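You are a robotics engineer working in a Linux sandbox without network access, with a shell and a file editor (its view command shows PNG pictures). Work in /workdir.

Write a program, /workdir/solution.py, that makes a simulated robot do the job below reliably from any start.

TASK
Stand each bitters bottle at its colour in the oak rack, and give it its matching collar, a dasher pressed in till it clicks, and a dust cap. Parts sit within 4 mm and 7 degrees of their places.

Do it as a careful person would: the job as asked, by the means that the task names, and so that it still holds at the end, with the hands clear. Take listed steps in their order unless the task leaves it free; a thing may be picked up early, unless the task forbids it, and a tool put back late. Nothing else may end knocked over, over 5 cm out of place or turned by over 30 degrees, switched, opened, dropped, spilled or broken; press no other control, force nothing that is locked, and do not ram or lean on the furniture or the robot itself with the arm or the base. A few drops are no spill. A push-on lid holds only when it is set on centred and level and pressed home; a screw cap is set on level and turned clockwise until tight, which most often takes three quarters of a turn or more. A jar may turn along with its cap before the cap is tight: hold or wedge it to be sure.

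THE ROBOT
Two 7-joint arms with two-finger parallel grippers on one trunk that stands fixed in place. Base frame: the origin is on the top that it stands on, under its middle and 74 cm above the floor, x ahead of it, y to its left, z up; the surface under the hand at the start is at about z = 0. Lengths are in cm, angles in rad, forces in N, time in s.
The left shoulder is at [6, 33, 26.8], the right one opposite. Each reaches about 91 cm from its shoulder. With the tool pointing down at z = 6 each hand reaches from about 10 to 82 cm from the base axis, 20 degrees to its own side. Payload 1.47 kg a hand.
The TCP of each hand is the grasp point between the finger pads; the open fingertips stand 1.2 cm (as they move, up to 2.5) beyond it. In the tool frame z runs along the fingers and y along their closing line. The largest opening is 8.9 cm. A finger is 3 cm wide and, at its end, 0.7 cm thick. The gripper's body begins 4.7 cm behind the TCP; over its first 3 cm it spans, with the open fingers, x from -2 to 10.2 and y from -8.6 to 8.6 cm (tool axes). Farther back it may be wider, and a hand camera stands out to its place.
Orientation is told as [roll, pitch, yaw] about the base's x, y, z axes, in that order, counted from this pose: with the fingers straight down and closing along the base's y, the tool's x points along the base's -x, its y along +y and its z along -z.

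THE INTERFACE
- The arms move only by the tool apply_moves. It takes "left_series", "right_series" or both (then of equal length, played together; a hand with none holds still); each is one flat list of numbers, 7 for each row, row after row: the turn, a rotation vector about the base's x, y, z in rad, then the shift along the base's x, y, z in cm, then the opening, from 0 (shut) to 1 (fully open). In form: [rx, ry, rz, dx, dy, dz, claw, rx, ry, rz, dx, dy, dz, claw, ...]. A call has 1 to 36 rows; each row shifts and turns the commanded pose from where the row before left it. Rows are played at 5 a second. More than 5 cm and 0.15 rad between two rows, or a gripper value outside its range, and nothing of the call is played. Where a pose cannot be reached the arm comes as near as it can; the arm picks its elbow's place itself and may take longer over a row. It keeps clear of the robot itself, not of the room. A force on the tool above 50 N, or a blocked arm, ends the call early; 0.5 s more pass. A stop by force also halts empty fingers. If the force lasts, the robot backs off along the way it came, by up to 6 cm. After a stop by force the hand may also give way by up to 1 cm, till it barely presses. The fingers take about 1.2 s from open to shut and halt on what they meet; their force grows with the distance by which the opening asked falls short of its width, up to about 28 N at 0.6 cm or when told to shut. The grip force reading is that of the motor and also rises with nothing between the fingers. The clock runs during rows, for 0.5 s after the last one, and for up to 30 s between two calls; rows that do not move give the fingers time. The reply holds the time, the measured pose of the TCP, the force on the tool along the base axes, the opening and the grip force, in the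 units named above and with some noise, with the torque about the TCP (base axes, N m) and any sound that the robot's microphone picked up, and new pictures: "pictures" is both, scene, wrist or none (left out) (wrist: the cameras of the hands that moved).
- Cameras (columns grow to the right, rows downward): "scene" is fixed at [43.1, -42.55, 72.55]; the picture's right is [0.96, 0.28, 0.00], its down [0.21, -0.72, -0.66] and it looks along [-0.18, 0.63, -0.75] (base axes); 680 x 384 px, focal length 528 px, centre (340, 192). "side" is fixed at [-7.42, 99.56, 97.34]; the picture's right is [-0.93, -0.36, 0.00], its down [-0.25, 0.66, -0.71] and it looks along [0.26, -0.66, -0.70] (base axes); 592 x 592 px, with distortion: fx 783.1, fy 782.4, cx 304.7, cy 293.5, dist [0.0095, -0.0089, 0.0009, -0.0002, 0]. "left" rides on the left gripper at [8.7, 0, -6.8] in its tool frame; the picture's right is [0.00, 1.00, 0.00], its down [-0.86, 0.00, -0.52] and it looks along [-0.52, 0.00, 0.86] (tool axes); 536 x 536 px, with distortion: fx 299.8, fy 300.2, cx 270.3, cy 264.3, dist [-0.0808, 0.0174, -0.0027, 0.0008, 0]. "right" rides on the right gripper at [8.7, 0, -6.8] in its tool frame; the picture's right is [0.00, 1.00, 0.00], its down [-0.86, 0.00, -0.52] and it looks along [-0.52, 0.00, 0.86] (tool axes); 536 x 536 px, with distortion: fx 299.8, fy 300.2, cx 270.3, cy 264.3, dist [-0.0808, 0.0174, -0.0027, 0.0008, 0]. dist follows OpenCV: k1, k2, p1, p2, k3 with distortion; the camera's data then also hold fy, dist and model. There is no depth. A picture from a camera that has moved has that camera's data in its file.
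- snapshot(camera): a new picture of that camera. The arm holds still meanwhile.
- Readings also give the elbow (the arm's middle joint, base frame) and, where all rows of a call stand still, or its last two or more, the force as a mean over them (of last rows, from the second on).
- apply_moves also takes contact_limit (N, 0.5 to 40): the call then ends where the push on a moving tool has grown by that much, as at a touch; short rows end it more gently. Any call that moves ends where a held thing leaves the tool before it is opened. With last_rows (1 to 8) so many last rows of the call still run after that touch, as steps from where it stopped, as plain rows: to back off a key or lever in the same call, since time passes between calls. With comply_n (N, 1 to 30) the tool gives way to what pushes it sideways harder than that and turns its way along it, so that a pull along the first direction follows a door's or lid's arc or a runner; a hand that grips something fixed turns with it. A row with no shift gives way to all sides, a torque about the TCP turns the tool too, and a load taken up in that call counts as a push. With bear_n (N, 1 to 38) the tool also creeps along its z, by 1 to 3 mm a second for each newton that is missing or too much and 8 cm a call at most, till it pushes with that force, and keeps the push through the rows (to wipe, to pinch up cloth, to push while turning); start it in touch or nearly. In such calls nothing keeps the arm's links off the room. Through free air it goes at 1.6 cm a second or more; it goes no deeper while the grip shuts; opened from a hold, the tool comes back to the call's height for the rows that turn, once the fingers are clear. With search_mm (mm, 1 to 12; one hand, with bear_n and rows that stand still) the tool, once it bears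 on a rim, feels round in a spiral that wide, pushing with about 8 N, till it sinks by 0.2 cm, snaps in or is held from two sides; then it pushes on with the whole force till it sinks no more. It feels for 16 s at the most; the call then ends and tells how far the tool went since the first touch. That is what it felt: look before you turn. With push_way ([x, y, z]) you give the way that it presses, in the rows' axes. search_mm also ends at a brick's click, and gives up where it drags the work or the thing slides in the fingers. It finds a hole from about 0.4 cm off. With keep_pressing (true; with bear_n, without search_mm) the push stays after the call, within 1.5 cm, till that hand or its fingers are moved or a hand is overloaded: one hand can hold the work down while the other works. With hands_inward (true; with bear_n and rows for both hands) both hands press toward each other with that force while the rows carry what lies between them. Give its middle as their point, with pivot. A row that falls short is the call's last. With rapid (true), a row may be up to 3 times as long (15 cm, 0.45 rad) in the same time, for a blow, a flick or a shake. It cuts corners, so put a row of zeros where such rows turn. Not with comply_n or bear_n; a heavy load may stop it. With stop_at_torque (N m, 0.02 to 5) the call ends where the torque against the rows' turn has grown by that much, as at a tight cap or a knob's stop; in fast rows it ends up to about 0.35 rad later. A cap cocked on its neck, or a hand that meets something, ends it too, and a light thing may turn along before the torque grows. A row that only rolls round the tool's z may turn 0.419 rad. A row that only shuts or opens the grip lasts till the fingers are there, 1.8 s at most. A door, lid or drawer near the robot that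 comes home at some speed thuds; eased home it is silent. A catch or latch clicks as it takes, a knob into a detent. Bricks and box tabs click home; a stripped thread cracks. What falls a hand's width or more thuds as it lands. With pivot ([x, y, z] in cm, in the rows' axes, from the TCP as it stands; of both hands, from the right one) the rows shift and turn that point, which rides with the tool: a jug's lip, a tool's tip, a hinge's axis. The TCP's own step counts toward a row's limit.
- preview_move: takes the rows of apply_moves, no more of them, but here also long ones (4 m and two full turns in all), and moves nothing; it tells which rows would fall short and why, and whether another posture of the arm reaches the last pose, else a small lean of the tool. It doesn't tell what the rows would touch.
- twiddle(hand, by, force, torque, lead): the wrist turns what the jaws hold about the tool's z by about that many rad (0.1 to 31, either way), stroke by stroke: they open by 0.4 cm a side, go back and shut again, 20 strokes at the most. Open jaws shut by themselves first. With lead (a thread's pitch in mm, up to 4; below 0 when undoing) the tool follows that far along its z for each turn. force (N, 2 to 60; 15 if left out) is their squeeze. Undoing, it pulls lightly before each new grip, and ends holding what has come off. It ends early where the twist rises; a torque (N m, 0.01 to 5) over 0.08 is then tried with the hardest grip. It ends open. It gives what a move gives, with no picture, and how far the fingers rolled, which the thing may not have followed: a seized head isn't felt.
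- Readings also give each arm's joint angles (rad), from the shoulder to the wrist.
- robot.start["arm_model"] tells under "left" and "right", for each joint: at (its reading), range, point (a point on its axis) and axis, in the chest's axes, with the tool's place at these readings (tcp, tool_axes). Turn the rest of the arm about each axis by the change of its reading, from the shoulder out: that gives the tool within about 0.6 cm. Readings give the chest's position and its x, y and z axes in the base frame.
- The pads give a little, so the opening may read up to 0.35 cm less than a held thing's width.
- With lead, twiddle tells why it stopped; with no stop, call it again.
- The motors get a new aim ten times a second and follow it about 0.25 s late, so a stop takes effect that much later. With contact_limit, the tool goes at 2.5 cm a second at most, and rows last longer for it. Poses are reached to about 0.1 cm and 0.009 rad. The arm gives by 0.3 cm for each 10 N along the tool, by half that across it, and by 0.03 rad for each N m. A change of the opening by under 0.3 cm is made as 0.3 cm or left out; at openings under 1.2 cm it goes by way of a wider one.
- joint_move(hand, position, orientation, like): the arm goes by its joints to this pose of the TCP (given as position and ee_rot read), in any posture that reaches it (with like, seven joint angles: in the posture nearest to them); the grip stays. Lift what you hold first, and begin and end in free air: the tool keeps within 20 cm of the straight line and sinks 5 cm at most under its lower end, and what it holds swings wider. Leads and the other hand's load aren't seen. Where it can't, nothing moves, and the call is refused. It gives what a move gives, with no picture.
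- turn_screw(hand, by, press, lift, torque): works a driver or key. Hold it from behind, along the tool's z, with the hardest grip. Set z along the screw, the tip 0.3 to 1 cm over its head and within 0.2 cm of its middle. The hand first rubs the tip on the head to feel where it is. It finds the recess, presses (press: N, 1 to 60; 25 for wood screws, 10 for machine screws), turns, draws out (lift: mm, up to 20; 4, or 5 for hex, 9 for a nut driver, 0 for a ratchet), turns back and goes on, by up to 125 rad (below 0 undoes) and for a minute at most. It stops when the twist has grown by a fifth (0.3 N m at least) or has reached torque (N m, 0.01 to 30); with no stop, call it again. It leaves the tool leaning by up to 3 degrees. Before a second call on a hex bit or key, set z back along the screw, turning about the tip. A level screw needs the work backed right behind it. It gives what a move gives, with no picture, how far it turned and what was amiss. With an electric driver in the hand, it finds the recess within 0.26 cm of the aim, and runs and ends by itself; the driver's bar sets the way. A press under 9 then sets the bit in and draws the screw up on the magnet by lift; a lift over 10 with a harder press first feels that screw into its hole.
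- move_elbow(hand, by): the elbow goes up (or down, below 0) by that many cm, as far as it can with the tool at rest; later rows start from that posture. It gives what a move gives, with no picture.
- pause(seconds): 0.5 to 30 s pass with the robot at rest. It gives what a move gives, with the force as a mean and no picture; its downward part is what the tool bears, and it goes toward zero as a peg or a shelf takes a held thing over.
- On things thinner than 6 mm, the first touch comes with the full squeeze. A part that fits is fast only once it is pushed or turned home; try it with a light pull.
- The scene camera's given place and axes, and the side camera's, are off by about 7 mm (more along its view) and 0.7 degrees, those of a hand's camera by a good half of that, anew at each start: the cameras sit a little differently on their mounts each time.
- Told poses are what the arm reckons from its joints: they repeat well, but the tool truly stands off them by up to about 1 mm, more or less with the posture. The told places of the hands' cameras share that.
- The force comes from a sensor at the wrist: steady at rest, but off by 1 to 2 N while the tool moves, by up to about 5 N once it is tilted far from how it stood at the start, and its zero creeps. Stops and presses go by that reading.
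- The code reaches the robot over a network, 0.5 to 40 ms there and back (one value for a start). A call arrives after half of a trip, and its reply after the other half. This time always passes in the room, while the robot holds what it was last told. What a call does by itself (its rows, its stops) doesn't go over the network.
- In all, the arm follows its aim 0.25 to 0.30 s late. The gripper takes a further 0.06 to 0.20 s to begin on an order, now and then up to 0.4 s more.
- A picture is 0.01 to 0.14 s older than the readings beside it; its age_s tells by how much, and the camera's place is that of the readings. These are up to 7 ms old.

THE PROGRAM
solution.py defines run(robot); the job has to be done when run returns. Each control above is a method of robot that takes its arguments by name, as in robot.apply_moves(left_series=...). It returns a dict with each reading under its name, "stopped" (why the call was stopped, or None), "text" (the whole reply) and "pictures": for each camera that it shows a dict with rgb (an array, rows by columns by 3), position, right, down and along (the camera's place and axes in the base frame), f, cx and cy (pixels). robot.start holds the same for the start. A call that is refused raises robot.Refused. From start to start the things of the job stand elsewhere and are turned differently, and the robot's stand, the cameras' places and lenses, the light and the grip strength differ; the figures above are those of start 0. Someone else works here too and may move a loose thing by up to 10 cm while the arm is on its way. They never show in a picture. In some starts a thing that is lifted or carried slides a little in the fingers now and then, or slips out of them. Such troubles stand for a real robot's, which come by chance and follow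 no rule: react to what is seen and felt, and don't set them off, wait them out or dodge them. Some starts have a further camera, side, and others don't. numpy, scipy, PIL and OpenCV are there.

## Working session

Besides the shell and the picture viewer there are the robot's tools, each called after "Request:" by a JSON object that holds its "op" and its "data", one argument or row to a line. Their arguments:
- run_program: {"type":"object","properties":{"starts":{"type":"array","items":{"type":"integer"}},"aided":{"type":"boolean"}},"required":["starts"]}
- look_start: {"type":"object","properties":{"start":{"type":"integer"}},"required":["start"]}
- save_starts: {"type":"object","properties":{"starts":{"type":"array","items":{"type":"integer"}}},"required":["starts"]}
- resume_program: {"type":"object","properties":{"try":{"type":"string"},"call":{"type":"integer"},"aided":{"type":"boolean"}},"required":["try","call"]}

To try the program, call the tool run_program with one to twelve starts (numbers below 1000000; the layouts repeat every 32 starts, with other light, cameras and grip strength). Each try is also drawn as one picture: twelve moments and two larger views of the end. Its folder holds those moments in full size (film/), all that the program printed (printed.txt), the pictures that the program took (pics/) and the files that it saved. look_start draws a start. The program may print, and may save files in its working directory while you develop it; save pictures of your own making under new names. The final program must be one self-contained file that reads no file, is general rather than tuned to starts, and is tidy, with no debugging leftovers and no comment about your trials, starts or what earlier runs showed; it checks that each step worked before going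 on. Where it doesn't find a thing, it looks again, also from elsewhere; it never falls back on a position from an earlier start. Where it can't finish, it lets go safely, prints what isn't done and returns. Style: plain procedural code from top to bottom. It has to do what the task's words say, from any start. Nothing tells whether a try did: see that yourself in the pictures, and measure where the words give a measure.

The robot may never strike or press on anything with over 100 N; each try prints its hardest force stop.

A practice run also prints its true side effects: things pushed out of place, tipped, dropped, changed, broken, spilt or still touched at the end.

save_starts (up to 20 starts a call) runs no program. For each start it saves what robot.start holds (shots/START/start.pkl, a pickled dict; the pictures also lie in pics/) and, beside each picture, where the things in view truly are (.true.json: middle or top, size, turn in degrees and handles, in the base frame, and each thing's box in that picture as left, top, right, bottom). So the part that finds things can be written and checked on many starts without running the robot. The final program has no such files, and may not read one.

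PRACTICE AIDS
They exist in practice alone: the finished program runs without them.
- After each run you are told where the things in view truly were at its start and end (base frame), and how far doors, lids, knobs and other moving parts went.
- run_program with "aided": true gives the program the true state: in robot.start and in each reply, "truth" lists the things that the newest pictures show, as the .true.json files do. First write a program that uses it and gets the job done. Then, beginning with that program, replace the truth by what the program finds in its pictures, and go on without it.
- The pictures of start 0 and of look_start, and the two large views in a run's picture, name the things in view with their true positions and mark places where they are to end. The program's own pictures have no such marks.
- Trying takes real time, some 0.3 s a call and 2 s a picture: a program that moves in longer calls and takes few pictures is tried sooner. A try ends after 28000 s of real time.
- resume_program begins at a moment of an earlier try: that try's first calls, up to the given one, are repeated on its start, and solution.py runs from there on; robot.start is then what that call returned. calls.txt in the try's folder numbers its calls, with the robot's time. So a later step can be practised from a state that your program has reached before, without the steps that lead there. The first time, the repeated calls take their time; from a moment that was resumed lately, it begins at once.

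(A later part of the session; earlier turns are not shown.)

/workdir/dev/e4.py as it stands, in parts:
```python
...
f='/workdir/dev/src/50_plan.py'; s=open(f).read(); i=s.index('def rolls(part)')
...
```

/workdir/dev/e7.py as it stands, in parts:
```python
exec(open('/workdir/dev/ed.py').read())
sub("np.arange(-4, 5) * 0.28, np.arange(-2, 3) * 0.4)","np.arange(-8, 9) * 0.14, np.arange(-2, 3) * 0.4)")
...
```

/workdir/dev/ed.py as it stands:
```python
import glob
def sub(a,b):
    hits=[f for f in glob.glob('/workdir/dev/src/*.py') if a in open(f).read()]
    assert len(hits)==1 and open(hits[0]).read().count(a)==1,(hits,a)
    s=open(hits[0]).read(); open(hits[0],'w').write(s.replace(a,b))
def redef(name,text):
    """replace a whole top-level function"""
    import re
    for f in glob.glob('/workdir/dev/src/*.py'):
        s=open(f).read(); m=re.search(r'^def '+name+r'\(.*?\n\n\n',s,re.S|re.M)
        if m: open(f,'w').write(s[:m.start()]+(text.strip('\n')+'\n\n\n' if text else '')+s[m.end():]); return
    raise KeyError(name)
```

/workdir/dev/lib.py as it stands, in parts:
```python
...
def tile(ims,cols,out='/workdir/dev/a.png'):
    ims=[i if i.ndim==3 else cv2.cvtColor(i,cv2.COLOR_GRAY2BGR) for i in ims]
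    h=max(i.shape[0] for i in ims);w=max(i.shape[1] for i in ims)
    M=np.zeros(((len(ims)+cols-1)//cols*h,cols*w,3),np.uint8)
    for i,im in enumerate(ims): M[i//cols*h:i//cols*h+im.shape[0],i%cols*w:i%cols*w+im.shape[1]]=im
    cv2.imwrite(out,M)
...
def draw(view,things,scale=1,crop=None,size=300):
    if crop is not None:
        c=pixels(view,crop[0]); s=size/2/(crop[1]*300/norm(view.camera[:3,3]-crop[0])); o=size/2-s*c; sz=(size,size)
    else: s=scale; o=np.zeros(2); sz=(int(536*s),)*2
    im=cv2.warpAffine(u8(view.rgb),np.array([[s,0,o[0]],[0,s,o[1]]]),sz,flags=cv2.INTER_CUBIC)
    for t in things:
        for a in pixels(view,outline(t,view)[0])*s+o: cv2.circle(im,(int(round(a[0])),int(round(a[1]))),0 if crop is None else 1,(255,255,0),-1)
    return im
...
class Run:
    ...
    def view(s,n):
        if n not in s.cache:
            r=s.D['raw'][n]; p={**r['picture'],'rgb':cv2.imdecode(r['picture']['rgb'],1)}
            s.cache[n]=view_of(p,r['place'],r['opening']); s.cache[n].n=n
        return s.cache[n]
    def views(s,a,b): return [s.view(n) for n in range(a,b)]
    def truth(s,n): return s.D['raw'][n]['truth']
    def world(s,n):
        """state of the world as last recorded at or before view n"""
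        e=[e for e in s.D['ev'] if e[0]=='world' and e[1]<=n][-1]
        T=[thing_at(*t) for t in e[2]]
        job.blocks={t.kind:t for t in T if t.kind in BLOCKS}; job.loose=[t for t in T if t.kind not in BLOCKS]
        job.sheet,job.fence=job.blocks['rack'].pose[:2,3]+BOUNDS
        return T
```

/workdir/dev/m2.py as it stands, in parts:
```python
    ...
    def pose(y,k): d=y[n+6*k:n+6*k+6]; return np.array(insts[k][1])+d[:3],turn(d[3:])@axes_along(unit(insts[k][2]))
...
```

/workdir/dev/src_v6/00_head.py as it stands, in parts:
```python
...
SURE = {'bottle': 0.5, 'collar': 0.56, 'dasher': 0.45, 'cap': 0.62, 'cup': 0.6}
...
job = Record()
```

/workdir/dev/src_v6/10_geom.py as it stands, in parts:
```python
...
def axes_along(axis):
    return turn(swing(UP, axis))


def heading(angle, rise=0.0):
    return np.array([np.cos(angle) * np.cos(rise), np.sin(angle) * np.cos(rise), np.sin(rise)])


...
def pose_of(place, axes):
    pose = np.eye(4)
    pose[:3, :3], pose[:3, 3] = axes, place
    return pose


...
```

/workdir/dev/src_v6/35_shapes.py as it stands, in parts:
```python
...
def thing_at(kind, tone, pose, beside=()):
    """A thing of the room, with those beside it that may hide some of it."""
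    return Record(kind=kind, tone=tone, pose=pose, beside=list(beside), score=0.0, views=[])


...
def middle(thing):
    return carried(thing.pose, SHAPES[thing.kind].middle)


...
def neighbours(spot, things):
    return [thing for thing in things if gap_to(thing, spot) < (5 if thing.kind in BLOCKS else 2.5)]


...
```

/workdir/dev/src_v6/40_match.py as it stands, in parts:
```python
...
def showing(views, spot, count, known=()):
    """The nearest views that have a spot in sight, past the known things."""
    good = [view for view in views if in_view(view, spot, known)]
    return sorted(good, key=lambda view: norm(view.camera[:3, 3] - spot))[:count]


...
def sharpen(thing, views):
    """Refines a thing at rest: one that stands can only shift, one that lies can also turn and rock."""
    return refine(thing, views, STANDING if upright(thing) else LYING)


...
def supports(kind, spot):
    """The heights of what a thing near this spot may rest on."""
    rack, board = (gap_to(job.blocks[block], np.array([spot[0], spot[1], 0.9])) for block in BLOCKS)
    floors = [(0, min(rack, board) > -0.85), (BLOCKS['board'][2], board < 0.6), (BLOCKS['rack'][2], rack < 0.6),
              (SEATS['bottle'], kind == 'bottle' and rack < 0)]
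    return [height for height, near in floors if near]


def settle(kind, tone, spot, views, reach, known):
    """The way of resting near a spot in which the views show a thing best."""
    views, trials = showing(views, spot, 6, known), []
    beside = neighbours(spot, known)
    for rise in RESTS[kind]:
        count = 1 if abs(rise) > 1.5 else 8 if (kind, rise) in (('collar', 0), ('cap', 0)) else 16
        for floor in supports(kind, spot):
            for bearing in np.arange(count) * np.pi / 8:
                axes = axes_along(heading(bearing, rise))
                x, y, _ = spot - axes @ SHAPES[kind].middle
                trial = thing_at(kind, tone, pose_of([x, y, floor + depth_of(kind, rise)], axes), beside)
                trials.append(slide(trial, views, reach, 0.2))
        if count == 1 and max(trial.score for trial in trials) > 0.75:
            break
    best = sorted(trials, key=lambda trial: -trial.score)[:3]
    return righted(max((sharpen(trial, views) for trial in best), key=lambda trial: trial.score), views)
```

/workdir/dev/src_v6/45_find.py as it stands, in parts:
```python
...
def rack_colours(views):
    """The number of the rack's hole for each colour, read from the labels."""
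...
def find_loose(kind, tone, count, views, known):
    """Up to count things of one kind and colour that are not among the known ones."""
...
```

```bash
cd /workdir/dev && for s in 3 21 9; do echo == $s; grep -v "push \|  jm\|probe kind\|sits \| seat \| grip \| last " ../runs/023_start$s/trace.txt | cut -c1-200 | head -70; done
```

```text
== 3
[40|32] survey views0-10 59s wanted {} odd: dasher/cork@[33.83,38.99,1.51]a[-0.83,0.1,0.54]s0.41
[40|32] try kind=bottle colour=purple attempt=0 part=bottle/purple@[35.04,2.23,5.2]as0.63
[40|32] examine views10-10 0s True bottle/purple@[35.04,2.23,5.2]as0.63
[68|37] plan hold=cost0.00 z[0.0,-0.0,-1.0] x[-0.87,-0.5,0.0] grip[-0.0,0.0,11.41][0.0,0.0,-1.0] w2.04/3.4
[97|46] pick views10-11 10s True bottle/purple@[35.11,2.28,5.2]as0.63 w2.05
[104|48] carry views11-11 6s True z[-0.29,-0.45,-0.84] x[0.07,-0.89,0.46]
[106|49] DROPPED [24.0,-7.99,1.99]
[114|52] carry views11-11 3s False z[-0.0,-0.0,-1.0] x[-0.71,-0.71,0.0]
[163|76] look_for views15-19 17s wanted {} odd: dasher/cork@[28.94,15.49,2.53]as0.45 dasher/cork@[33.83,38.99,1.51]a[-0.83,0.1,0.54]s0.41 bottle/purple@[27.47,-5.21,2.02]a[-0.7,-0.72,0.0]s0.54
[163|76] try kind=bottle colour=purple attempt=1 part=bottle/purple@[27.47,-5.21,2.02]a[-0.7,-0.72,0.0]s0.54
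[176|82] examine views19-21 8s True bottle/purple@[27.27,-5.18,2.06]a[-0.67,-0.74,0.03]s0.44
[176|84] plan hold=cost1.80 z[0.15,0.17,-0.97] x[0.65,0.72,0.23] grip[8.98,0.0,4.87][-0.97,-0.0,-0.26] w2.04/3.4
[201|94] pick views21-22 11s False bottle/purple@[27.03,-5.56,2.04]a[-0.65,-0.76,0.03]s0.44 w3.4
[226|106] look_for views22-26 19s wanted {('bottle', 'purple'): 1} odd: collar/orange@[34.45,33.41,2.45]as0.45 cap/black@[14.82,15.01,1.1]as0.46 cap/black@[25.55,27.63,2.9]as0.47 dasher/cork@[33.83,38
[267|136] survey views26-36 36s wanted {} odd: dasher/cork@[33.72,38.76,1.48]a[-0.82,0.12,0.56]s0.42 bottle/purple@[28.76,-3.34,2.02]a[0.43,0.9,-0.01]s0.53
[267|136] try kind=bottle colour=purple attempt=2 part=bottle/purple@[28.76,-3.34,2.02]a[0.43,0.9,-0.01]s0.53
[267|136] examine views36-36 0s True bottle/purple@[28.76,-3.34,2.02]a[0.43,0.9,-0.01]s0.53
[267|138] plan hold=cost1.75 z[-0.47,-0.56,-0.68] x[-0.14,-0.71,0.69] grip[6.58,0.0,9.03][-0.71,0.0,-0.71] w2.04/3.4
[302|148] pick views36-37 14s True bottle/purple@[28.57,-3.44,2.04]a[0.43,0.9,-0.08]s0.53 w2.05
[310|150] carry views37-37 8s True z[0.09,0.7,-0.71] x[-0.09,-0.7,-0.71]
[345|175] try kind=bottle colour=green attempt=0 part=bottle/green@[14.79,-6.89,5.21]as0.69
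[345|175] examine views39-39 0s True bottle/green@[14.79,-6.89,5.21]as0.69
[353|180] plan hold=cost0.00 z[0.0,0.0,-1.0] x[-1.0,0.0,-0.0] grip[0.0,-0.0,11.41][-0.0,-0.0,-1.0] w2.04/3.4
[374|189] pick views39-40 17s True bottle/green@[15.15,-6.69,5.21]as0.69 w2.05
[378|191] carry views40-40 6s True z[-0.0,-0.0,-1.0] x[-0.71,-0.71,0.0]
[391|199] try kind=bottle colour=yellow attempt=0 part=bottle/yellow@[24.97,0.35,5.21]as0.71
[391|199] examine views42-42 0s True bottle/yellow@[24.97,0.35,5.21]as0.71
[391|201] plan hold=cost0.00 z[0.0,-0.0,-1.0] x[-0.97,-0.26,-0.0] grip[0.0,0.0,11.41][0.0,-0.0,-1.0] w2.04/3.4
[412|210] pick views42-43 13s True bottle/yellow@[25.16,0.49,5.21]as0.71 w2.0
[415|212] DROPPED [25.2,0.47,6.71]
[421|215] carry views43-43 3s False z[0.0,0.0,-1.0] x[-0.71,-0.71,-0.0]
[469|239] look_for views47-51 24s wanted {} odd: cap/black@[19.06,9.82,1.1]as0.49 cap/black@[14.91,14.95,1.1]as0.61 bottle/yellow@[6.72,0.61,2.01]a[-0.3,0.95,-0.0]s0.61 dasher/cork@[34.42,38.58,1.18]a
[469|239] try kind=bottle colour=yellow attempt=1 part=bottle/yellow@[6.72,0.61,2.01]a[-0.3,0.95,-0.0]s0.61
[469|239] examine views51-51 0s True bottle/yellow@[6.72,0.61,2.01]a[-0.3,0.95,-0.0]s0.61
[469|239] plan hold=None
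[469|239] loosen views51-51 0s None
[469|239] try kind=bottle colour=orange attempt=0 part=bottle/orange@[43.0,-8.41,5.21]as0.73
[469|239] examine views51-51 0s True bottle/orange@[43.0,-8.41,5.21]as0.73
[469|241] plan hold=cost0.00 z[0.0,-0.0,-1.0] x[-0.87,-0.5,0.0] grip[0.0,-0.0,11.41][-0.0,-0.0,-1.0] w2.04/3.4
[496|249] pick views51-52 13s True bottle/orange@[43.19,-8.35,5.21]as0.73 w2.05
[500|251] carry views52-52 5s True z[0.0,-0.0,-1.0] x[-0.5,-0.86,0.0]
[519|264] try kind=bottle colour=red attempt=0 part=bottle/red@[32.04,-5.4,5.21]as0.50
[519|264] examine views54-54 0s True bottle/red@[32.04,-5.4,5.21]as0.50
[519|266] plan hold=cost0.00 z[0.0,0.0,-1.0] x[-0.97,-0.26,-0.0] grip[0.0,0.0,11.41][-0.0,0.0,-1.0] w2.04/3.4
[540|275] pick views54-55 12s True bottle/red@[32.34,-5.22,5.21]as0.50 w2.05
[545|277] carry views55-55 5s True z[-0.0,-0.0,-1.0] x[-0.5,-0.86,0.0]
[564|290] CRASH Traceback (most recent call last):
  File "solution.py", line 1636, in run
    try: _run(Spy(robot))
         ~~~~^^^^^^^^^^^^
  File "solution.py", line 1575, in run
    inspect()
    ~~~~~~~^^
  File "solution.py", line 1663, in inspect
    def inspect(): raise Stop()
                   ^^^^^^^^^^^^
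<run_path>.Stop

[564|290] end 526 {'red': 1, 'orange': 1, 'yellow': 0, 'green': 1, 'purple': 1}
== 21
[39|32] survey views0-10 53s wanted {} odd: dasher/cork@[31.38,5.46,1.43]a[0.34,0.74,0.58]s0.41
[39|32] try kind=bottle colour=purple attempt=0 part=bottle/purple@[33.54,-1.36,5.2]as0.64
[39|32] examine views10-10 0s True bottle/purple@[33.54,-1.36,5.2]as0.64
[39|34] plan hold=cost0.00 z[0.0,-0.0,-1.0] x[-0.97,-0.26,-0.0] grip[0.0,0.0,11.41][0.0,0.0,-1.0] w2.04/3.4
[91|44] pick views10-11 12s True bottle/purple@[33.56,-1.35,5.2]as0.64 w2.0
[97|46] carry views11-11 6s True z[-0.29,-0.45,-0.84] x[-0.62,-0.58,0.53]
[99|47] DROPPED [20.02,-7.0,1.75]
[106|50] carry views11-11 3s False z[0.0,0.0,-1.0] x[-0.87,-0.5,-0.0]
[156|74] look_for views15-19 16s wanted {} odd: dasher/cork@[31.42,5.42,1.49]a[0.36,0.74,0.57]s0.45 bottle/purple@[21.96,-2.41,2.03]a[-0.67,-0.74,0.03]s0.59
[156|74] try kind=bottle colour=purple attempt=1 part=bottle/purple@[21.96,-2.41,2.03]a[-0.67,-0.74,0.03]s0.59
[164|77] examine views19-20 4s False bottle/purple@[21.55,-2.84,2.01]a[-0.68,-0.74,-0.01]s0.41
[186|89] look_for views20-24 16s wanted {('bottle', 'purple'): 1} odd: bottle/green@[11.61,6.7,5.2]as0.44 collar/orange@[39.66,35.26,0.65]as0.44 dasher/cork@[31.39,5.45,1.54]a[0.38,0.73,0.57]s0.44
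[233|120] survey views24-34 41s wanted {} odd: dasher/cork@[31.4,5.53,1.47]a[0.37,0.73,0.57]s0.42 bottle/purple@[23.22,-0.81,2.06]a[0.37,0.93,-0.05]s0.47
[233|120] try kind=bottle colour=purple attempt=2 part=bottle/purple@[23.22,-0.81,2.06]a[0.37,0.93,-0.05]s0.47
[233|120] examine views34-34 0s False bottle/purple@[23.22,-0.81,2.06]a[0.37,0.93,-0.05]s0.47
[268|132] look_for views34-38 21s wanted {('bottle', 'purple'): 1} odd: cap/black@[19.23,29.73,1.1]as0.52 cap/black@[19.45,36.57,1.1]as0.52 dasher/cork@[31.37,5.49,1.48]a[0.39,0.74,0.55]s0.45
[312|165] survey views38-48 40s wanted {} odd: dasher/cork@[31.37,5.45,1.46]a[0.36,0.73,0.58]s0.40 bottle/purple@[21.99,-2.19,2.05]a[-0.67,-0.74,0.03]s0.51
[312|165] try kind=bottle colour=purple attempt=3 part=bottle/purple@[21.99,-2.19,2.05]a[-0.67,-0.74,0.03]s0.51
[312|165] examine views48-48 0s True bottle/purple@[21.99,-2.19,2.05]a[-0.67,-0.74,0.03]s0.51
[312|168] plan hold=cost1.87 z[-0.03,0.34,-0.94] x[0.7,0.68,0.23] grip[8.98,0.0,4.87][-0.97,0.0,-0.26] w2.04/3.4
[338|177]   ! apply_moves ['stopped in row 6 (left hand): the held thing left the tool; the commanded pose is now the measured one'] w 3.48
[340|177] pick views48-49 12s False bottle/purple@[22.3,-1.83,2.04]a[-0.64,-0.77,0.06]s0.51 w3.48
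[365|189] look_for views49-53 21s wanted {} odd: collar/orange@[39.69,35.31,0.65]as0.44 dasher/cork@[28.96,21.41,2.53]as0.42 dasher/cork@[31.37,5.43,1.51]a[0.38,0.74,0.56]s0.44 bottle/purple@[20.23,-5
[365|189] try kind=bottle colour=purple attempt=4 part=bottle/purple@[20.23,-5.06,2.05]a[-0.41,-0.91,-0.01]s0.46
[388|196] examine views53-55 17s False bottle/purple@[20.35,-4.68,2.05]a[-0.41,-0.91,-0.04]s0.41
[416|211] look_for views55-59 26s wanted {('bottle', 'purple'): 1} odd: collar/orange@[39.72,35.42,0.65]as0.43 cap/black@[23.45,9.51,2.9]as0.60 cap/black@[16.43,24.17,1.1]as0.56 dasher/cork@[28.97,27.
[463|244] survey views59-69 51s wanted {('bottle', 'purple'): 1} odd: dasher/cork@[31.38,5.46,1.51]a[0.36,0.74,0.56]s0.39
[496|256] look_for views69-73 28s wanted {} odd: dasher/cork@[31.46,5.49,1.48]a[0.36,0.73,0.58]s0.49 bottle/purple@[19.67,-5.85,2.0]a[-0.68,-0.73,0.03]s0.54
[496|256] try kind=bottle colour=purple attempt=5 part=bottle/purple@[19.67,-5.85,2.0]a[-0.68,-0.73,0.03]s0.54
[518|265] examine views73-76 17s True bottle/purple@[20.29,-5.18,2.0]a[-0.42,-0.91,-0.03]s0.47
[518|267] plan hold=cost2.30 z[0.35,0.16,-0.92] x[0.34,0.9,0.28] grip[8.98,0.0,4.87][-0.97,-0.0,-0.26] w2.04/3.4
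[536|276] pick views76-77 11s False bottle/purple@[20.27,-5.08,2.02]a[-0.46,-0.89,-0.02]s0.47 w3.6
[548|284]   ! apply_moves ['heard: thud', 'stopped in row 10 (left hand): the held thing left the tool; the commanded pose is now the measured one'] w 3.4
[560|290] look_for views77-81 32s wanted {('bottle', 'red'): 1} odd: bottle/yellow@[20.32,3.3,5.22]as0.36 cap/black@[22.71,13.34,2.9]as0.61 cap/black@[19.42,36.39,1.1]as0.55 dasher/cork@[28.93,27.46,2
[560|290] try kind=bottle colour=purple attempt=6 part=bottle/purple@[19.11,-1.47,1.98]a[-0.92,-0.39,0.0]s0.47
[588|300] examine views81-84 20s True bottle/purple@[19.12,-1.53,2.02]a[-0.92,-0.39,-0.0]s0.53
[588|302] plan hold=cost1.79 z[0.14,0.33,-0.93] x[0.92,0.31,0.25] grip[8.98,0.0,4.87][-0.97,-0.0,-0.26] w2.04/3.4
[610|312] pick views84-85 14s False bottle/purple@[19.04,-1.56,2.02]a[-0.92,-0.39,-0.01]s0.53 w3.4
[634|324] look_for views85-89 22s wanted {} odd: collar/orange@[39.61,35.21,0.65]as0.41 cap/black@[19.42,36.39,1.1]as0.55 dasher/cork@[28.93,27.46,2.53]as0.45 dasher/cork@[31.36,5.45,1.52]a[0.36,0.74,
[634|324] try kind=bottle colour=purple attempt=7 part=bottle/purple@[20.69,-0.85,1.98]a[0.92,0.39,0.01]s0.52
[661|333] examine views89-92 18s True bottle/purple@[20.68,-0.88,1.99]a[0.92,0.4,0.01]s0.59
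[661|335] plan hold=cost2.16 z[-0.54,0.01,-0.84] x[-0.75,-0.46,0.47] grip[8.05,0.0,6.94][-0.87,-0.0,-0.5] w2.04/3.4
[682|345] pick views92-93 13s False bottle/purple@[20.68,-0.88,1.99]a[0.92,0.39,0.02]s0.59 w3.4
[706|357] look_for views93-97 20s wanted {} odd: collar/orange@[39.61,35.21,0.65]as0.41 cap/black@[22.7,13.39,2.9]as0.61 cap/black@[19.23,29.68,1.1]as0.52 cap/black@[19.42,36.43,1.1]as0.48 dasher/cork
[706|357] try kind=bottle colour=purple attempt=8 part=bottle/purple@[21.66,-0.44,1.98]a[0.92,0.39,0.01]s0.54
[728|366] examine views97-100 16s True bottle/purple@[21.98,-0.32,1.97]a[0.92,0.4,0.01]s0.63
[728|368] plan hold=cost1.68 z[-0.45,-0.2,-0.87] x[0.8,0.35,-0.49] grip[-8.05,0.0,6.94][0.87,-0.0,-0.5] w2.04/3.4
[751|377] pick views100-101 15s True bottle/purple@[21.98,-0.32,1.98]a[0.92,0.4,0.01]s0.63 w2.05
[758|379] carry views101-101 9s True z[0.69,-0.53,-0.5] x[0.4,-0.3,0.87]
[770|387] try kind=bottle colour=green attempt=0 part=bottle/green@[11.54,6.71,5.21]as0.59
[770|387] examine views103-103 0s True bottle/green@[11.54,6.71,5.21]as0.59
[770|389] plan hold=cost0.19 z[0.0,-0.0,-1.0] x[0.87,0.5,0.0] grip[-0.35,-0.0,10.81][-0.0,0.0,-1.0] w2.04/3.4
[792|398] pick views103-104 16s True bottle/green@[11.58,6.74,5.21]as0.59 w2.05
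[796|400] carry views104-104 6s True z[-0.0,-0.0,-1.0] x[0.26,0.97,-0.0]
[808|408] try kind=bottle colour=yellow attempt=0 part=bottle/yellow@[20.13,3.77,5.22]as0.71
[808|408] examine views106-106 0s True bottle/yellow@[20.13,3.77,5.22]as0.71
[808|410] plan hold=cost0.00 z[0.0,-0.0,-1.0] x[-0.97,-0.26,-0.0] grip[0.0,0.0,11.41][-0.0,0.0,-1.0] w2.04/3.4
[833|419] pick views106-107 13s True bottle/yellow@[20.12,3.79,5.22]as0.71 w2.0
[837|421] DROPPED [21.09,3.94,6.6]
[843|424] carry views107-107 3s False z[0.0,0.0,-1.0] x[-0.71,-0.71,-0.0]
[891|448] look_for views111-115 18s wanted {} odd: cap/black@[22.81,13.31,2.91]as0.61 cap/black@[19.42,36.43,1.1]as0.48 dasher/cork@[28.93,27.46,2.53]as0.45 dasher/cork@[31.41,5.41,1.57]a[0.37,0.75,0.
[891|448] try kind=bottle colour=yellow attempt=1 part=bottle/yellow@[21.06,3.85,5.2]as0.75
[891|448] examine views115-115 0s True bottle/yellow@[21.06,3.85,5.2]as0.75
[891|450] plan hold=cost0.01 z[0.0,-0.0,-1.0] x[-0.97,-0.26,-0.0] grip[-0.0,0.0,11.41][-0.0,-0.0,-1.0] w2.04/3.4
[913|459] pick views115-116 15s True bottle/yellow@[21.05,3.92,5.2]as0.75 w2.0
[917|461] carry views116-116 6s True z[0.0,0.0,-1.0] x[-0.71,-0.71,-0.0]
[929|468] try kind=bottle colour=orange attempt=0 part=bottle/orange@[34.71,-9.23,5.23]as0.69
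[929|468] examine views118-118 0s True bottle/orange@[34.71,-9.23,5.23]as0.69
[929|470] plan hold=cost0.00 z[-0.0,-0.0,-1.0] x[-0.97,-0.26,0.0] grip[0.0,0.0,11.41][0.0,-0.0,-1.0] w2.04/3.4
[950|479] pick views118-119 11s True bottle/orange@[34.69,-9.3,5.23]as0.69 w2.05
== 9
[52|35] survey views0-10 51s wanted {} odd: collar/yellow@[37.59,5.76,1.43]a[-0.76,0.65,-0.01]s0.69 collar/green@[37.76,19.01,1.51]a[0.82,-0.0,0.57]s0.71
[52|35] try kind=bottle colour=purple attempt=0 part=bottle/purple@[33.85,1.11,5.2]as0.66
[52|35] examine views10-10 0s True bottle/purple@[33.85,1.11,5.2]as0.66
[52|37] plan hold=cost0.00 z[0.0,-0.0,-1.0] x[-0.87,-0.5,0.0] grip[-0.0,-0.0,11.41][-0.0,0.0,-1.0] w2.04/3.4
[100|46] pick views10-11 12s True bottle/purple@[33.87,1.15,5.2]as0.66 w1.99
[108|52] carry views11-11 6s False z[-0.0,-0.0,-1.0] x[0.82,-0.57,-0.0]
[108|53]   ! apply_moves ['heard: thud'] w 8.0
[110|53] DROPPED [30.96,16.05,18.64]
[117|56] carry views11-11 3s False z[0.0,0.0,-1.0] x[-0.71,-0.71,-0.0]
[167|80] look_for views15-19 19s wanted {} odd: collar/green@[37.76,19.01,1.51]a[0.82,-0.0,0.57]s0.71 bottle/purple@[38.19,15.82,3.8]a[0.7,-0.71,0.0]s0.43 collar/yellow@[20.51,-6.0,1.45]a[-0.63,0.78,-
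[167|80] try kind=bottle colour=purple attempt=1 part=bottle/purple@[38.19,15.82,3.8]a[0.7,-0.71,0.0]s0.43
[193|90] examine views19-22 16s False bottle/purple@[37.9,16.26,3.83]a[0.7,-0.71,-0.02]s0.39
[218|102] look_for views22-26 19s wanted {} odd: dasher/cork@[28.98,33.5,2.53]as0.44 collar/yellow@[20.51,-6.0,1.45]a[-0.63,0.78,-0.02]s0.56 bottle/purple@[38.38,16.54,3.83]a[1.0,0.01,-0.01]s0.52 coll
[218|102] try kind=bottle colour=purple attempt=2 part=bottle/purple@[38.38,16.54,3.83]a[1.0,0.01,-0.01]s0.52
[243|112] examine views26-29 14s True bottle/purple@[38.78,16.89,3.93]a[1.0,0.03,0.03]s0.51
[243|114] plan hold=cost2.25 z[-0.23,-0.01,-0.97] x[0.97,0.02,-0.23] grip[-8.98,-0.0,4.87][0.97,0.0,-0.26] w2.04/3.4
[267|123] pick views29-30 14s True bottle/purple@[38.26,16.77,3.98]a[1.0,0.05,0.02]s0.51 w2.03
[276|126] carry views30-30 8s True z[0.69,-0.68,-0.26] x[0.18,-0.18,0.97]
[335|170] try kind=bottle colour=green attempt=0 part=bottle/green@[11.6,-3.15,5.2]as0.62
[335|170] examine views33-33 0s True bottle/green@[11.6,-3.15,5.2]as0.62
[342|175] plan hold=cost0.36 z[-0.18,0.18,-0.97] x[0.68,-0.68,-0.26] grip[2.41,0.0,11.09][-0.26,-0.0,-0.97] w2.04/3.4
[360|184] pick views33-34 12s True bottle/green@[11.8,-3.11,5.2]as0.62 w2.03
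[364|186] carry views34-34 5s True z[-0.22,0.13,-0.97] x[0.84,-0.48,-0.26]
[377|194] try kind=bottle colour=yellow attempt=0 part=bottle/yellow@[24.07,-4.84,5.2]as0.79
[377|194] examine views36-36 0s True bottle/yellow@[24.07,-4.84,5.2]as0.79
[377|196] plan hold=cost0.00 z[0.0,-0.0,-1.0] x[-0.97,-0.26,-0.0] grip[0.0,0.0,11.41][-0.0,0.0,-1.0] w2.04/3.4
[398|203] pick views36-37 14s True bottle/yellow@[24.15,-4.77,5.2]as0.79 w2.03
[402|205] DROPPED [24.19,-4.81,6.66]
[407|208] carry views37-37 3s False z[0.0,-0.0,-1.0] x[-0.71,-0.71,0.0]
[456|232] look_for views41-45 25s wanted {} odd: cap/black@[19.6,22.26,1.1]as0.61 cap/black@[17.33,12.98,1.1]as0.61 dasher/cork@[28.98,33.5,2.53]as0.44 collar/yellow@[20.94,-6.28,1.45]a[-0.7,0.72,-0.0
[456|232] try kind=bottle colour=yellow attempt=1 part=bottle/yellow@[24.1,-4.9,5.2]as0.82
[456|232] examine views45-45 0s True bottle/yellow@[24.1,-4.9,5.2]as0.82
[456|234] plan hold=cost0.00 z[-0.0,0.0,-1.0] x[-0.0,-1.0,-0.0] grip[0.0,-0.0,11.41][0.0,-0.0,-1.0] w2.04/3.4
[478|243] pick views45-46 14s True bottle/yellow@[24.17,-4.8,5.2]as0.82 w1.99
[482|245] carry views46-46 5s True z[-0.0,0.0,-1.0] x[0.5,-0.87,-0.0]
[495|253] try kind=bottle colour=orange attempt=0 part=bottle/orange@[41.94,-9.47,5.2]as0.75
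[495|253] examine views48-48 0s True bottle/orange@[41.94,-9.47,5.2]as0.75
[495|255] plan hold=cost0.00 z[-0.0,0.0,-1.0] x[-0.87,-0.5,0.0] grip[0.0,0.0,11.41][-0.0,0.0,-1.0] w2.04/3.4
[519|264] pick views48-49 14s True bottle/orange@[41.95,-9.42,5.21]as0.75 w1.99
[524|266] carry views49-49 6s True z[0.0,-0.0,-1.0] x[-0.5,-0.87,0.0]
[536|274] try kind=bottle colour=red attempt=0 part=bottle/red@[32.09,-6.41,5.2]as0.62
[536|274] examine views51-51 0s True bottle/red@[32.09,-6.41,5.2]as0.62
[536|276] plan hold=cost0.00 z[0.0,-0.0,-1.0] x[-0.97,-0.26,-0.0] grip[0.0,0.0,11.41][-0.0,-0.0,-1.0] w2.04/3.4
[558|285] pick views51-52 13s True bottle/red@[32.16,-6.36,5.2]as0.62 w2.03
[563|287] carry views52-52 6s True z[-0.0,0.0,-1.0] x[-0.5,-0.87,-0.0]
[576|295] CRASH Traceback (most recent call last):
  File "solution.py", line 1636, in run
    try: _run(Spy(robot))
         ~~~~^^^^^^^^^^^^
  File "solution.py", line 1575, in run
    inspect()
    ~~~~~~~^^
  File "solution.py", line 1663, in inspect
    def inspect(): raise Stop()
                   ^^^^^^^^^^^^
<run_path>.Stop

[576|295] end 526 {'red': 1, 'orange': 1, 'yellow': 1, 'green': 1, 'purple': 1}
```

```bash
cd /workdir/runs && for f in 01[2-9]_start*/trace.txt; do awk -v f=$f '/ try /{t=$0} /left the tool/{split(t,a," "); print f, a[3],a[4], $1, substr($0,index($0,"["),0), $NF}' $f; done | cut -c1-150; ls -d 01[2-9]_start* | wc -l
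```

```text
014_start23/trace.txt kind=bottle colour=green [126|69]  0.0
014_start23/trace.txt kind=bottle colour=orange [473|256]  0.0
014_start8/trace.txt kind=cap colour=yellow [769|483]  0.0
017_start48/trace.txt kind=collar colour=red [421|233]  0.0
018_start17/trace.txt kind=dasher colour=red [676|399]  0.0
018_start7/trace.txt kind=bottle colour=orange [207|108]  0.0
019_start21/trace.txt kind=cap colour=orange [836|497]  0.0
019_start22/trace.txt kind=bottle colour=red [230|122]  0.0
019_start22/trace.txt kind=collar colour=yellow [437|228]  0.0
019_start22/trace.txt kind=dasher colour=green [638|347]  0.0
019_start30/trace.txt kind=bottle colour=green [123|64]  0.0
41
```

```bash
cd /workdir/dev && cat > t38.py <<'EOF'
exec(open('/workdir/dev/lib.py').read())
ims=[]
for run,ns in (('023_start21',(15,19,48,53,81,89)),('023_start3',(15,19,21,36)),('023_start9',(19,26))):
    R=Run(run)
    for n in ns:
        tr=[x for x in R.truth(n) if x['name'].startswith('purple bitters')]
        if not tr: print(run,n,'none'); continue
        x=tr[0]; print(run,n,{k:x[k] for k in x if k not in('name','box')})
        ims.append(draw(R.view(n),[],crop=(np.array(x['centre']),7.5),size=330))
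tile(ims,4)
EOF
python3 t38.py | cut -c1-260
```

```text
023_start21 15 {'centre': [23.0, -1.0, 2.0], 'size': [4.0, 4.0, 10.4], 'yaw': -39.0, 'tilt': 90, 'foot_top_z': [-0.8, 4.8]}
023_start21 19 {'centre': [23.0, -1.0, 2.0], 'size': [4.0, 4.0, 10.4], 'yaw': -39.0, 'tilt': 90, 'foot_top_z': [-0.8, 4.8]}
023_start21 48 {'centre': [23.0, -1.0, 2.0], 'size': [4.0, 4.0, 10.4], 'yaw': -39.0, 'tilt': 90, 'foot_top_z': [-0.8, 4.8]}
023_start21 53 {'centre': [21.1, -3.8, 2.0], 'size': [4.0, 4.0, 10.4], 'yaw': -32.0, 'tilt': 90, 'foot_top_z': [-0.7, 4.7]}
023_start21 81 {'centre': [21.3, -0.6, 2.0], 'size': [4.0, 4.0, 10.4], 'yaw': -67.0, 'tilt': 90, 'foot_top_z': [-0.8, 4.8]}
023_start21 89 {'centre': [21.5, -0.6, 1.9], 'size': [4.0, 4.0, 10.4], 'yaw': -66.0, 'tilt': 90, 'foot_top_z': [-0.9, 4.8]}
023_start3 15 {'centre': [28.6, -3.5, 2.0], 'size': [4.0, 4.0, 10.4], 'yaw': -36.0, 'tilt': 90, 'foot_top_z': [-0.7, 4.7]}
023_start3 19 {'centre': [28.6, -3.5, 2.0], 'size': [4.0, 4.0, 10.4], 'yaw': -36.0, 'tilt': 90, 'foot_top_z': [-0.7, 4.7]}
023_start3 21 {'centre': [28.6, -3.5, 2.0], 'size': [4.0, 4.0, 10.4], 'yaw': -36.0, 'tilt': 90, 'foot_top_z': [-0.7, 4.7]}
023_start3 36 {'centre': [28.8, -3.3, 1.9], 'size': [4.0, 4.0, 10.4], 'yaw': -27.0, 'tilt': 90, 'foot_top_z': [-0.5, 4.4]}
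023_start9 19 {'centre': [38.4, 16.8, 4.2], 'size': [4.0, 4.0, 10.4], 'yaw': 89.0, 'tilt': 86, 'foot_top_z': [1.0, 7.3]}
023_start9 26 {'centre': [38.4, 16.8, 4.2], 'size': [4.0, 4.0, 10.4], 'yaw': 89.0, 'tilt': 86, 'foot_top_z': [1.0, 7.3]}
```

View /workdir/dev/a.png

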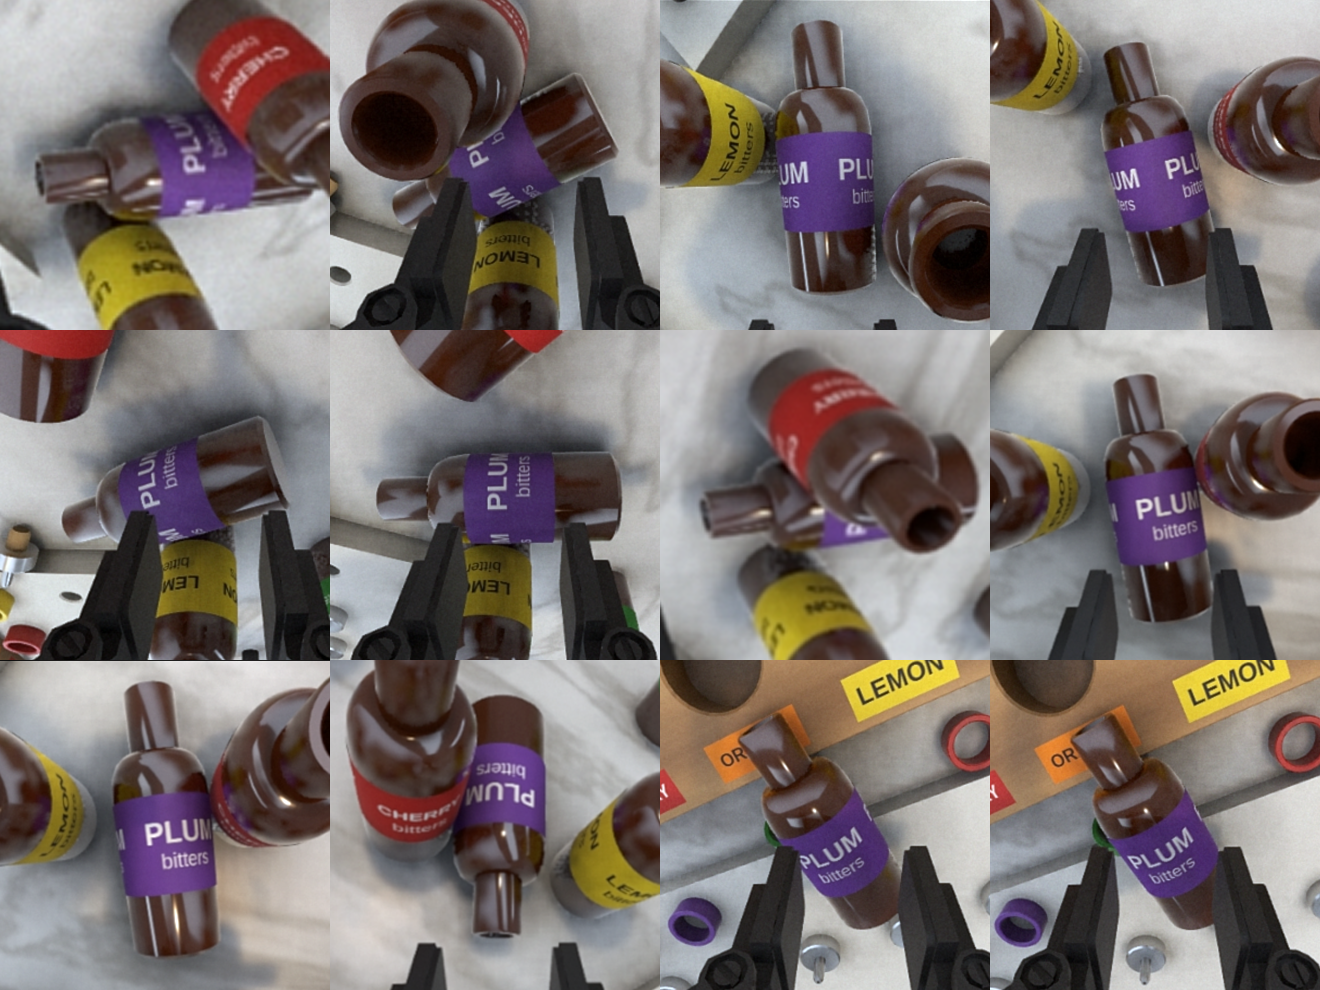

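```bash
cd /workdir/runs && for r in 014_start23 018_start7 019_start22 019_start30; do echo == $r; grep -A4 "left the tool" $r/trace.txt | grep -v preview | cut -c1-210 | head -14; done
```

```text
== 014_start23
[126|69]   ! apply_moves ['stopped in row 5 (left hand): the held thing left the tool; the commanded pose is now the measured one'] w 0.0
[128|69] carry views14-14 1s False z[0.0,0.0,-1.0] x[0.27,-0.96,0.0]
[148|83] look_for views14-18 12s wanted {} odd: cap/black@[15.98,32.95,0.89]a[0.96,-0.27,-0.03]s0.57 bottle/green@[7.95,5.57,2.06]a[0.06,-1.0,-0.03]s0.67
[148|83] try kind=bottle colour=green attempt=1 part=bottle/green@[7.95,5.57,2.06]a[0.06,-1.0,-0.03]s0.67
[157|89] examine views18-20 5s True bottle/green@[7.97,5.65,2.02]a[0.04,-1.0,-0.03]s0.62
--
[473|256]   ! apply_moves ['stopped in row 5 (left hand): the held thing left the tool; the commanded pose is now the measured one'] w 0.0
[478|258] pick views43-44 10s False left bottle/orange@[27.92,2.24,5.2]as0.81 w3.41
[502|270] look_for views44-48 15s wanted {} odd: cap/black@[15.98,32.95,0.89]a[0.96,-0.27,-0.03]s0.57 dasher/cork@[30.67,44.44,2.53]as0.29 bottle/green@[7.93,5.59,2.03]a[0.07,-1.0,-0.02]s0.62
[502|270] try kind=bottle colour=orange attempt=1 part=bottle/orange@[27.93,2.2,5.2]as0.72
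[502|270] examine views48-48 0s True bottle/orange@[27.93,2.2,5.2]as0.72
== 018_start7
[207|108]   ! apply_moves ['stopped in row 6 (left hand): the held thing left the tool; the commanded pose is now the measured one'] w 0.0
[212|110] pick views19-20 13s False bottle/orange@[39.47,-9.56,5.2]as0.68 w3.41
[237|122] look_for views20-24 20s wanted {('cup', 'copper'): 1} odd: collar/red@[35.58,14.56,2.45]as0.55
[237|122] try kind=bottle colour=orange attempt=1 part=bottle/orange@[39.48,-9.5,5.2]as0.72
[237|122] examine views24-24 0s True bottle/orange@[39.48,-9.5,5.2]as0.72
== 019_start22
[230|122]   ! apply_moves ['stopped in row 5 (left hand): the held thing left the tool; the commanded pose is now the measured one'] w 0.0
[235|124] pick views22-23 9s False bottle/red@[29.12,-2.74,5.2]as0.59 w3.4
[259|136] look_for views23-27 15s wanted {('cup', 'copper'): 1} odd: collar/orange@[34.51,33.55,2.45]as0.51 dasher/cork@[27.01,37.49,1.5]a[-0.28,-0.77,0.58]s0.40
[259|136] try kind=bottle colour=red attempt=1 part=bottle/red@[29.13,-2.74,5.2]as0.67
[259|136] examine views27-27 0s True bottle/red@[29.13,-2.74,5.2]as0.67
--
[437|228]   ! apply_moves ['stopped in row 6 (left hand): the held thing left the tool; the commanded pose is now the measured one'] w 0.0
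[442|230] pick views42-43 11s False collar/yellow@[30.88,3.72,0.65]as0.82 w4.28
[466|242] look_for views43-47 16s wanted {('cup', 'copper'): 1} odd: dasher/cork@[27.0,37.48,1.48]a[-0.27,-0.77,0.58]s0.52
[466|242] try kind=collar colour=yellow attempt=1 part=collar/yellow@[30.96,3.58,0.65]as0.81
[466|242] examine views47-47 0s True collar/yellow@[30.96,3.58,0.65]as0.81
--
[638|347]   ! apply_moves ['stopped in row 8 (left hand): the held thing left the tool; the commanded pose is now the measured one'] w 0.0
[643|349] pick views59-60 11s False dasher/cork@[28.94,27.5,2.53]as0.57 w4.01
== 019_start30
[123|64]   ! apply_moves ['stopped in row 5 (left hand): the held thing left the tool; the commanded pose is now the measured one'] w 0.0
[127|66] pick views13-14 10s False bottle/green@[16.07,-9.26,5.2]as0.73 w3.4
[149|78] look_for views14-18 16s wanted {('cup', 'copper'): 1} odd: collar/orange@[37.33,36.54,0.65]as0.37 dasher/cork@[31.14,38.26,1.45]a[-0.82,0.06,0.56]s0.40
[149|78] try kind=bottle colour=green attempt=1 part=bottle/green@[16.08,-9.17,5.2]as0.69
[149|78] examine views18-18 0s True bottle/green@[16.08,-9.17,5.2]as0.69
```

```bash
cd /workdir/dev && cat > t39.py <<'EOF'
exec(open('/workdir/dev/lib.py').read())
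CASES=[('023_start21','purple',15,19),('023_start21','purple',19,20),('023_start21','purple',20,24),('023_start21','purple',24,34),('023_start21','purple',34,38),('023_start21','purple',38,48),('023_start21','purple',49,53),('023_start21','purple',53,55),('023_start21','purple',59,69),('023_start21','purple',73,76),('023_start21','purple',77,81),('023_start21','purple',81,84),('023_start21','purple',85,89),('023_start3','purple',15,19),('023_start3','purple',19,21),('023_start3','purple',22,26),('023_start3','purple',26,36),('023_start3','yellow',47,51),('023_start9','purple',15,19),('023_start9','purple',19,22),('023_start9','purple',26,29)]
last=None
for run,col,a,b in CASES:
    if run!=last: R=Run(run); last=run
    T=R.world(a); V=R.views(a,b); job.holes=rack_colours(R.views(0,10))
    x=[x for n in range(a,b) for x in R.truth(n) if x['name'].startswith(col+' bitters')][0]
    known=[t for t in T if not(t.kind=='bottle' and t.tone==col)]
    if run=='023_start3' and col=='yellow': known=[t for t in known if t.kind!='bottle']
    t0=time.time(); f=find_loose('bottle',col,1,V,known); dt=time.time()-t0
    c=np.array(x['centre']); out=f'{run[4:]} {a}-{b} '
    sc=[]
    for sgn in (1,-1):
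        ax=sgn*heading(np.radians(x['yaw']+90)); t=thing_at('bottle',col,pose_of(c-5.2*ax,axes_along(ax)),neighbours(c,known)); vs=showing(V,c,6,known)
        sc.append((sharpen(t,vs).score,ax))
    s,ax=max(sc,key=lambda e:e[0]); out+=f'n{len(vs)} true {s:.2f} '
    if f: out+=f'found {f[0].score:.2f} err {(middle(f[0])-c).round(1)} ang {np.degrees(np.arccos(np.clip(f[0].pose[:3,2]@ax,-1,1))):.0f} {dt:.1f}s'
    print(out)
EOF
python3 t39.py
```

```text
start21 15-19 n3 true 0.68 found 0.59 err [-1.  -1.4  0. ] ang 177 0.6s
start21 19-20 n1 true 0.45 
start21 20-24 n2 true 0.55 found 0.46 err [-0.8 -0.9 -0. ] ang 175 1.7s
start21 24-34 n6 true 0.55 found 0.48 err [-0.8 -0.7 -0. ] ang 174 3.2s
start21 34-38 n4 true 0.56 found 0.46 err [-0.7 -0.6  0. ] ang 174 1.2s
start21 38-48 n6 true 0.58 found 0.51 err [-1.  -1.2  0.1] ang 177 2.2s
start21 49-53 n4 true 0.52 found 0.46 err [-0.9 -1.3  0. ] ang 172 1.9s
start21 53-55 n2 true 0.51 found 0.49 err [-0.1  0.6  0.1] ang 10 0.5s
start21 59-69 n6 true 0.57 found 0.49 err [-0.7 -1.3  0. ] ang 167 2.0s
start21 73-76 n3 true 0.59 found 0.52 err [-0.5 -1.  -0.1] ang 172 0.6s
start21 77-81 n1 true 0.38 found 0.50 err [ -1.1   7.9 -14.3] ang 93 2.3s
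start21 81-84 n2 true 0.60 found 0.59 err [0.5 0.2 0. ] ang 0 0.5s
start21 85-89 n4 true 0.62 found 0.56 err [-0.8 -0.3  0.1] ang 1 0.6s
start3 15-19 n2 true 0.61 found 0.56 err [-1.1 -1.7  0. ] ang 172 0.4s
start3 19-21 n2 true 0.52 found 0.43 err [ 0.3  0.4 -0. ] ang 8 0.4s
start3 22-26 n3 true 0.53 found 0.48 err [-1.1 -2.2  0.2] ang 177 1.4s
start3 26-36 n5 true 0.52 found 0.53 err [-0.  -0.   0.1] ang 2 1.7s
start3 47-51 n1 true 0.63 found 0.61 err [ 0.  -0.1  0.1] ang 3 0.4s
start9 15-19 n1 true 0.43 found 0.41 err [-0.3 -0.9 -0.4] ang 47 0.8s
start9 19-22 n3 true 0.50 found 0.52 err [-1.  -0.3 -0.4] ang 2 1.1s
start9 26-29 n3 true 0.50 found 0.44 err [ 0.5  0.1 -2.2] ang 70 1.5s
```

```bash
cd /workdir/dev && cat > e8.py <<'EOF'
exec(open('/workdir/dev/ed.py').read())
sub('''        count = 1 if abs(rise) > 1.5 else 8 if (kind, rise) in (('collar', 0), ('cap', 0)) else 16
        for floor in supports(kind, spot):
            for bearing in np.arange(count) * np.pi / 8:
''','''        sweep = np.pi if (kind, rise) in (('collar', 0), ('cap', 0)) else 2 * np.pi
        bearings = [0] if abs(rise) > 1.5 else np.arange(0, sweep, np.pi / (32 if kind == 'bottle' else 8))
        for floor in supports(kind, spot):
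            for bearing in bearings:
''')
sub('''        if count == 1 and max(trial.score for trial in trials) > 0.75:
''','''        if abs(rise) > 1.5 and max(trial.score for trial in trials) > min(SURE[kind] + 0.12, 0.75):
''')
EOF
python3 e8.py; python3 t39.py
```

```text
start21 15-19 n3 true 0.68 found 0.66 err [-1.  -1.3  0. ] ang 178 0.9s
start21 19-20 n1 true 0.45 
start21 20-24 n2 true 0.55 found 0.55 err [0.  0.  0.1] ang 1 4.1s
start21 24-34 n6 true 0.55 found 0.55 err [ 0.   0.1 -0.1] ang 1 7.9s
start21 34-38 n4 true 0.56 found 0.56 err [0.3 0.5 0. ] ang 1 2.9s
start21 38-48 n6 true 0.58 found 0.60 err [0. 0. 0.] ang 1 1.7s
start21 49-53 n4 true 0.52 found 0.53 err [0.  0.1 0. ] ang 1 4.6s
start21 53-55 n2 true 0.51 found 0.58 err [ 0.2  0.6 -0.1] ang 2 0.6s
start21 59-69 n6 true 0.57 found 0.58 err [-0. -0.  0.] ang 2 1.3s
start21 73-76 n3 true 0.59 found 0.61 err [0.2 0.5 0. ] ang 1 0.9s
start21 77-81 n1 true 0.38 found 0.51 err [ -1.3   7.3 -14.3] ang 166 6.4s
start21 81-84 n2 true 0.60 found 0.59 err [0.5 0.2 0. ] ang 0 0.9s
start21 85-89 n4 true 0.62 found 0.61 err [0.5 0.4 0. ] ang 2 0.9s
start3 15-19 n2 true 0.61 found 0.66 err [-1.1 -1.6  0. ] ang 178 0.6s
start3 19-21 n2 true 0.52 found 0.58 err [ 0.4  0.6 -0. ] ang 3 0.6s
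start3 22-26 n3 true 0.53 found 0.52 err [-0.4 -0.7  0.1] ang 1 3.5s
start3 26-36 n5 true 0.52 found 0.55 err [-0.1 -0.1  0.2] ang 0 3.9s
start3 47-51 n1 true 0.63 found 0.61 err [-0.  -0.1  0.1] ang 1 0.6s
start9 15-19 n1 true 0.43 found 0.44 err [ 0.1 -0.9 -0.4] ang 28 1.9s
start9 19-22 n3 true 0.50 found 0.62 err [-1.8 -0.1 -0.3] ang 170 1.5s
start9 26-29 n3 true 0.50 found 0.48 err [-1.1  0.8 -2.1] ang 7 4.0s
```

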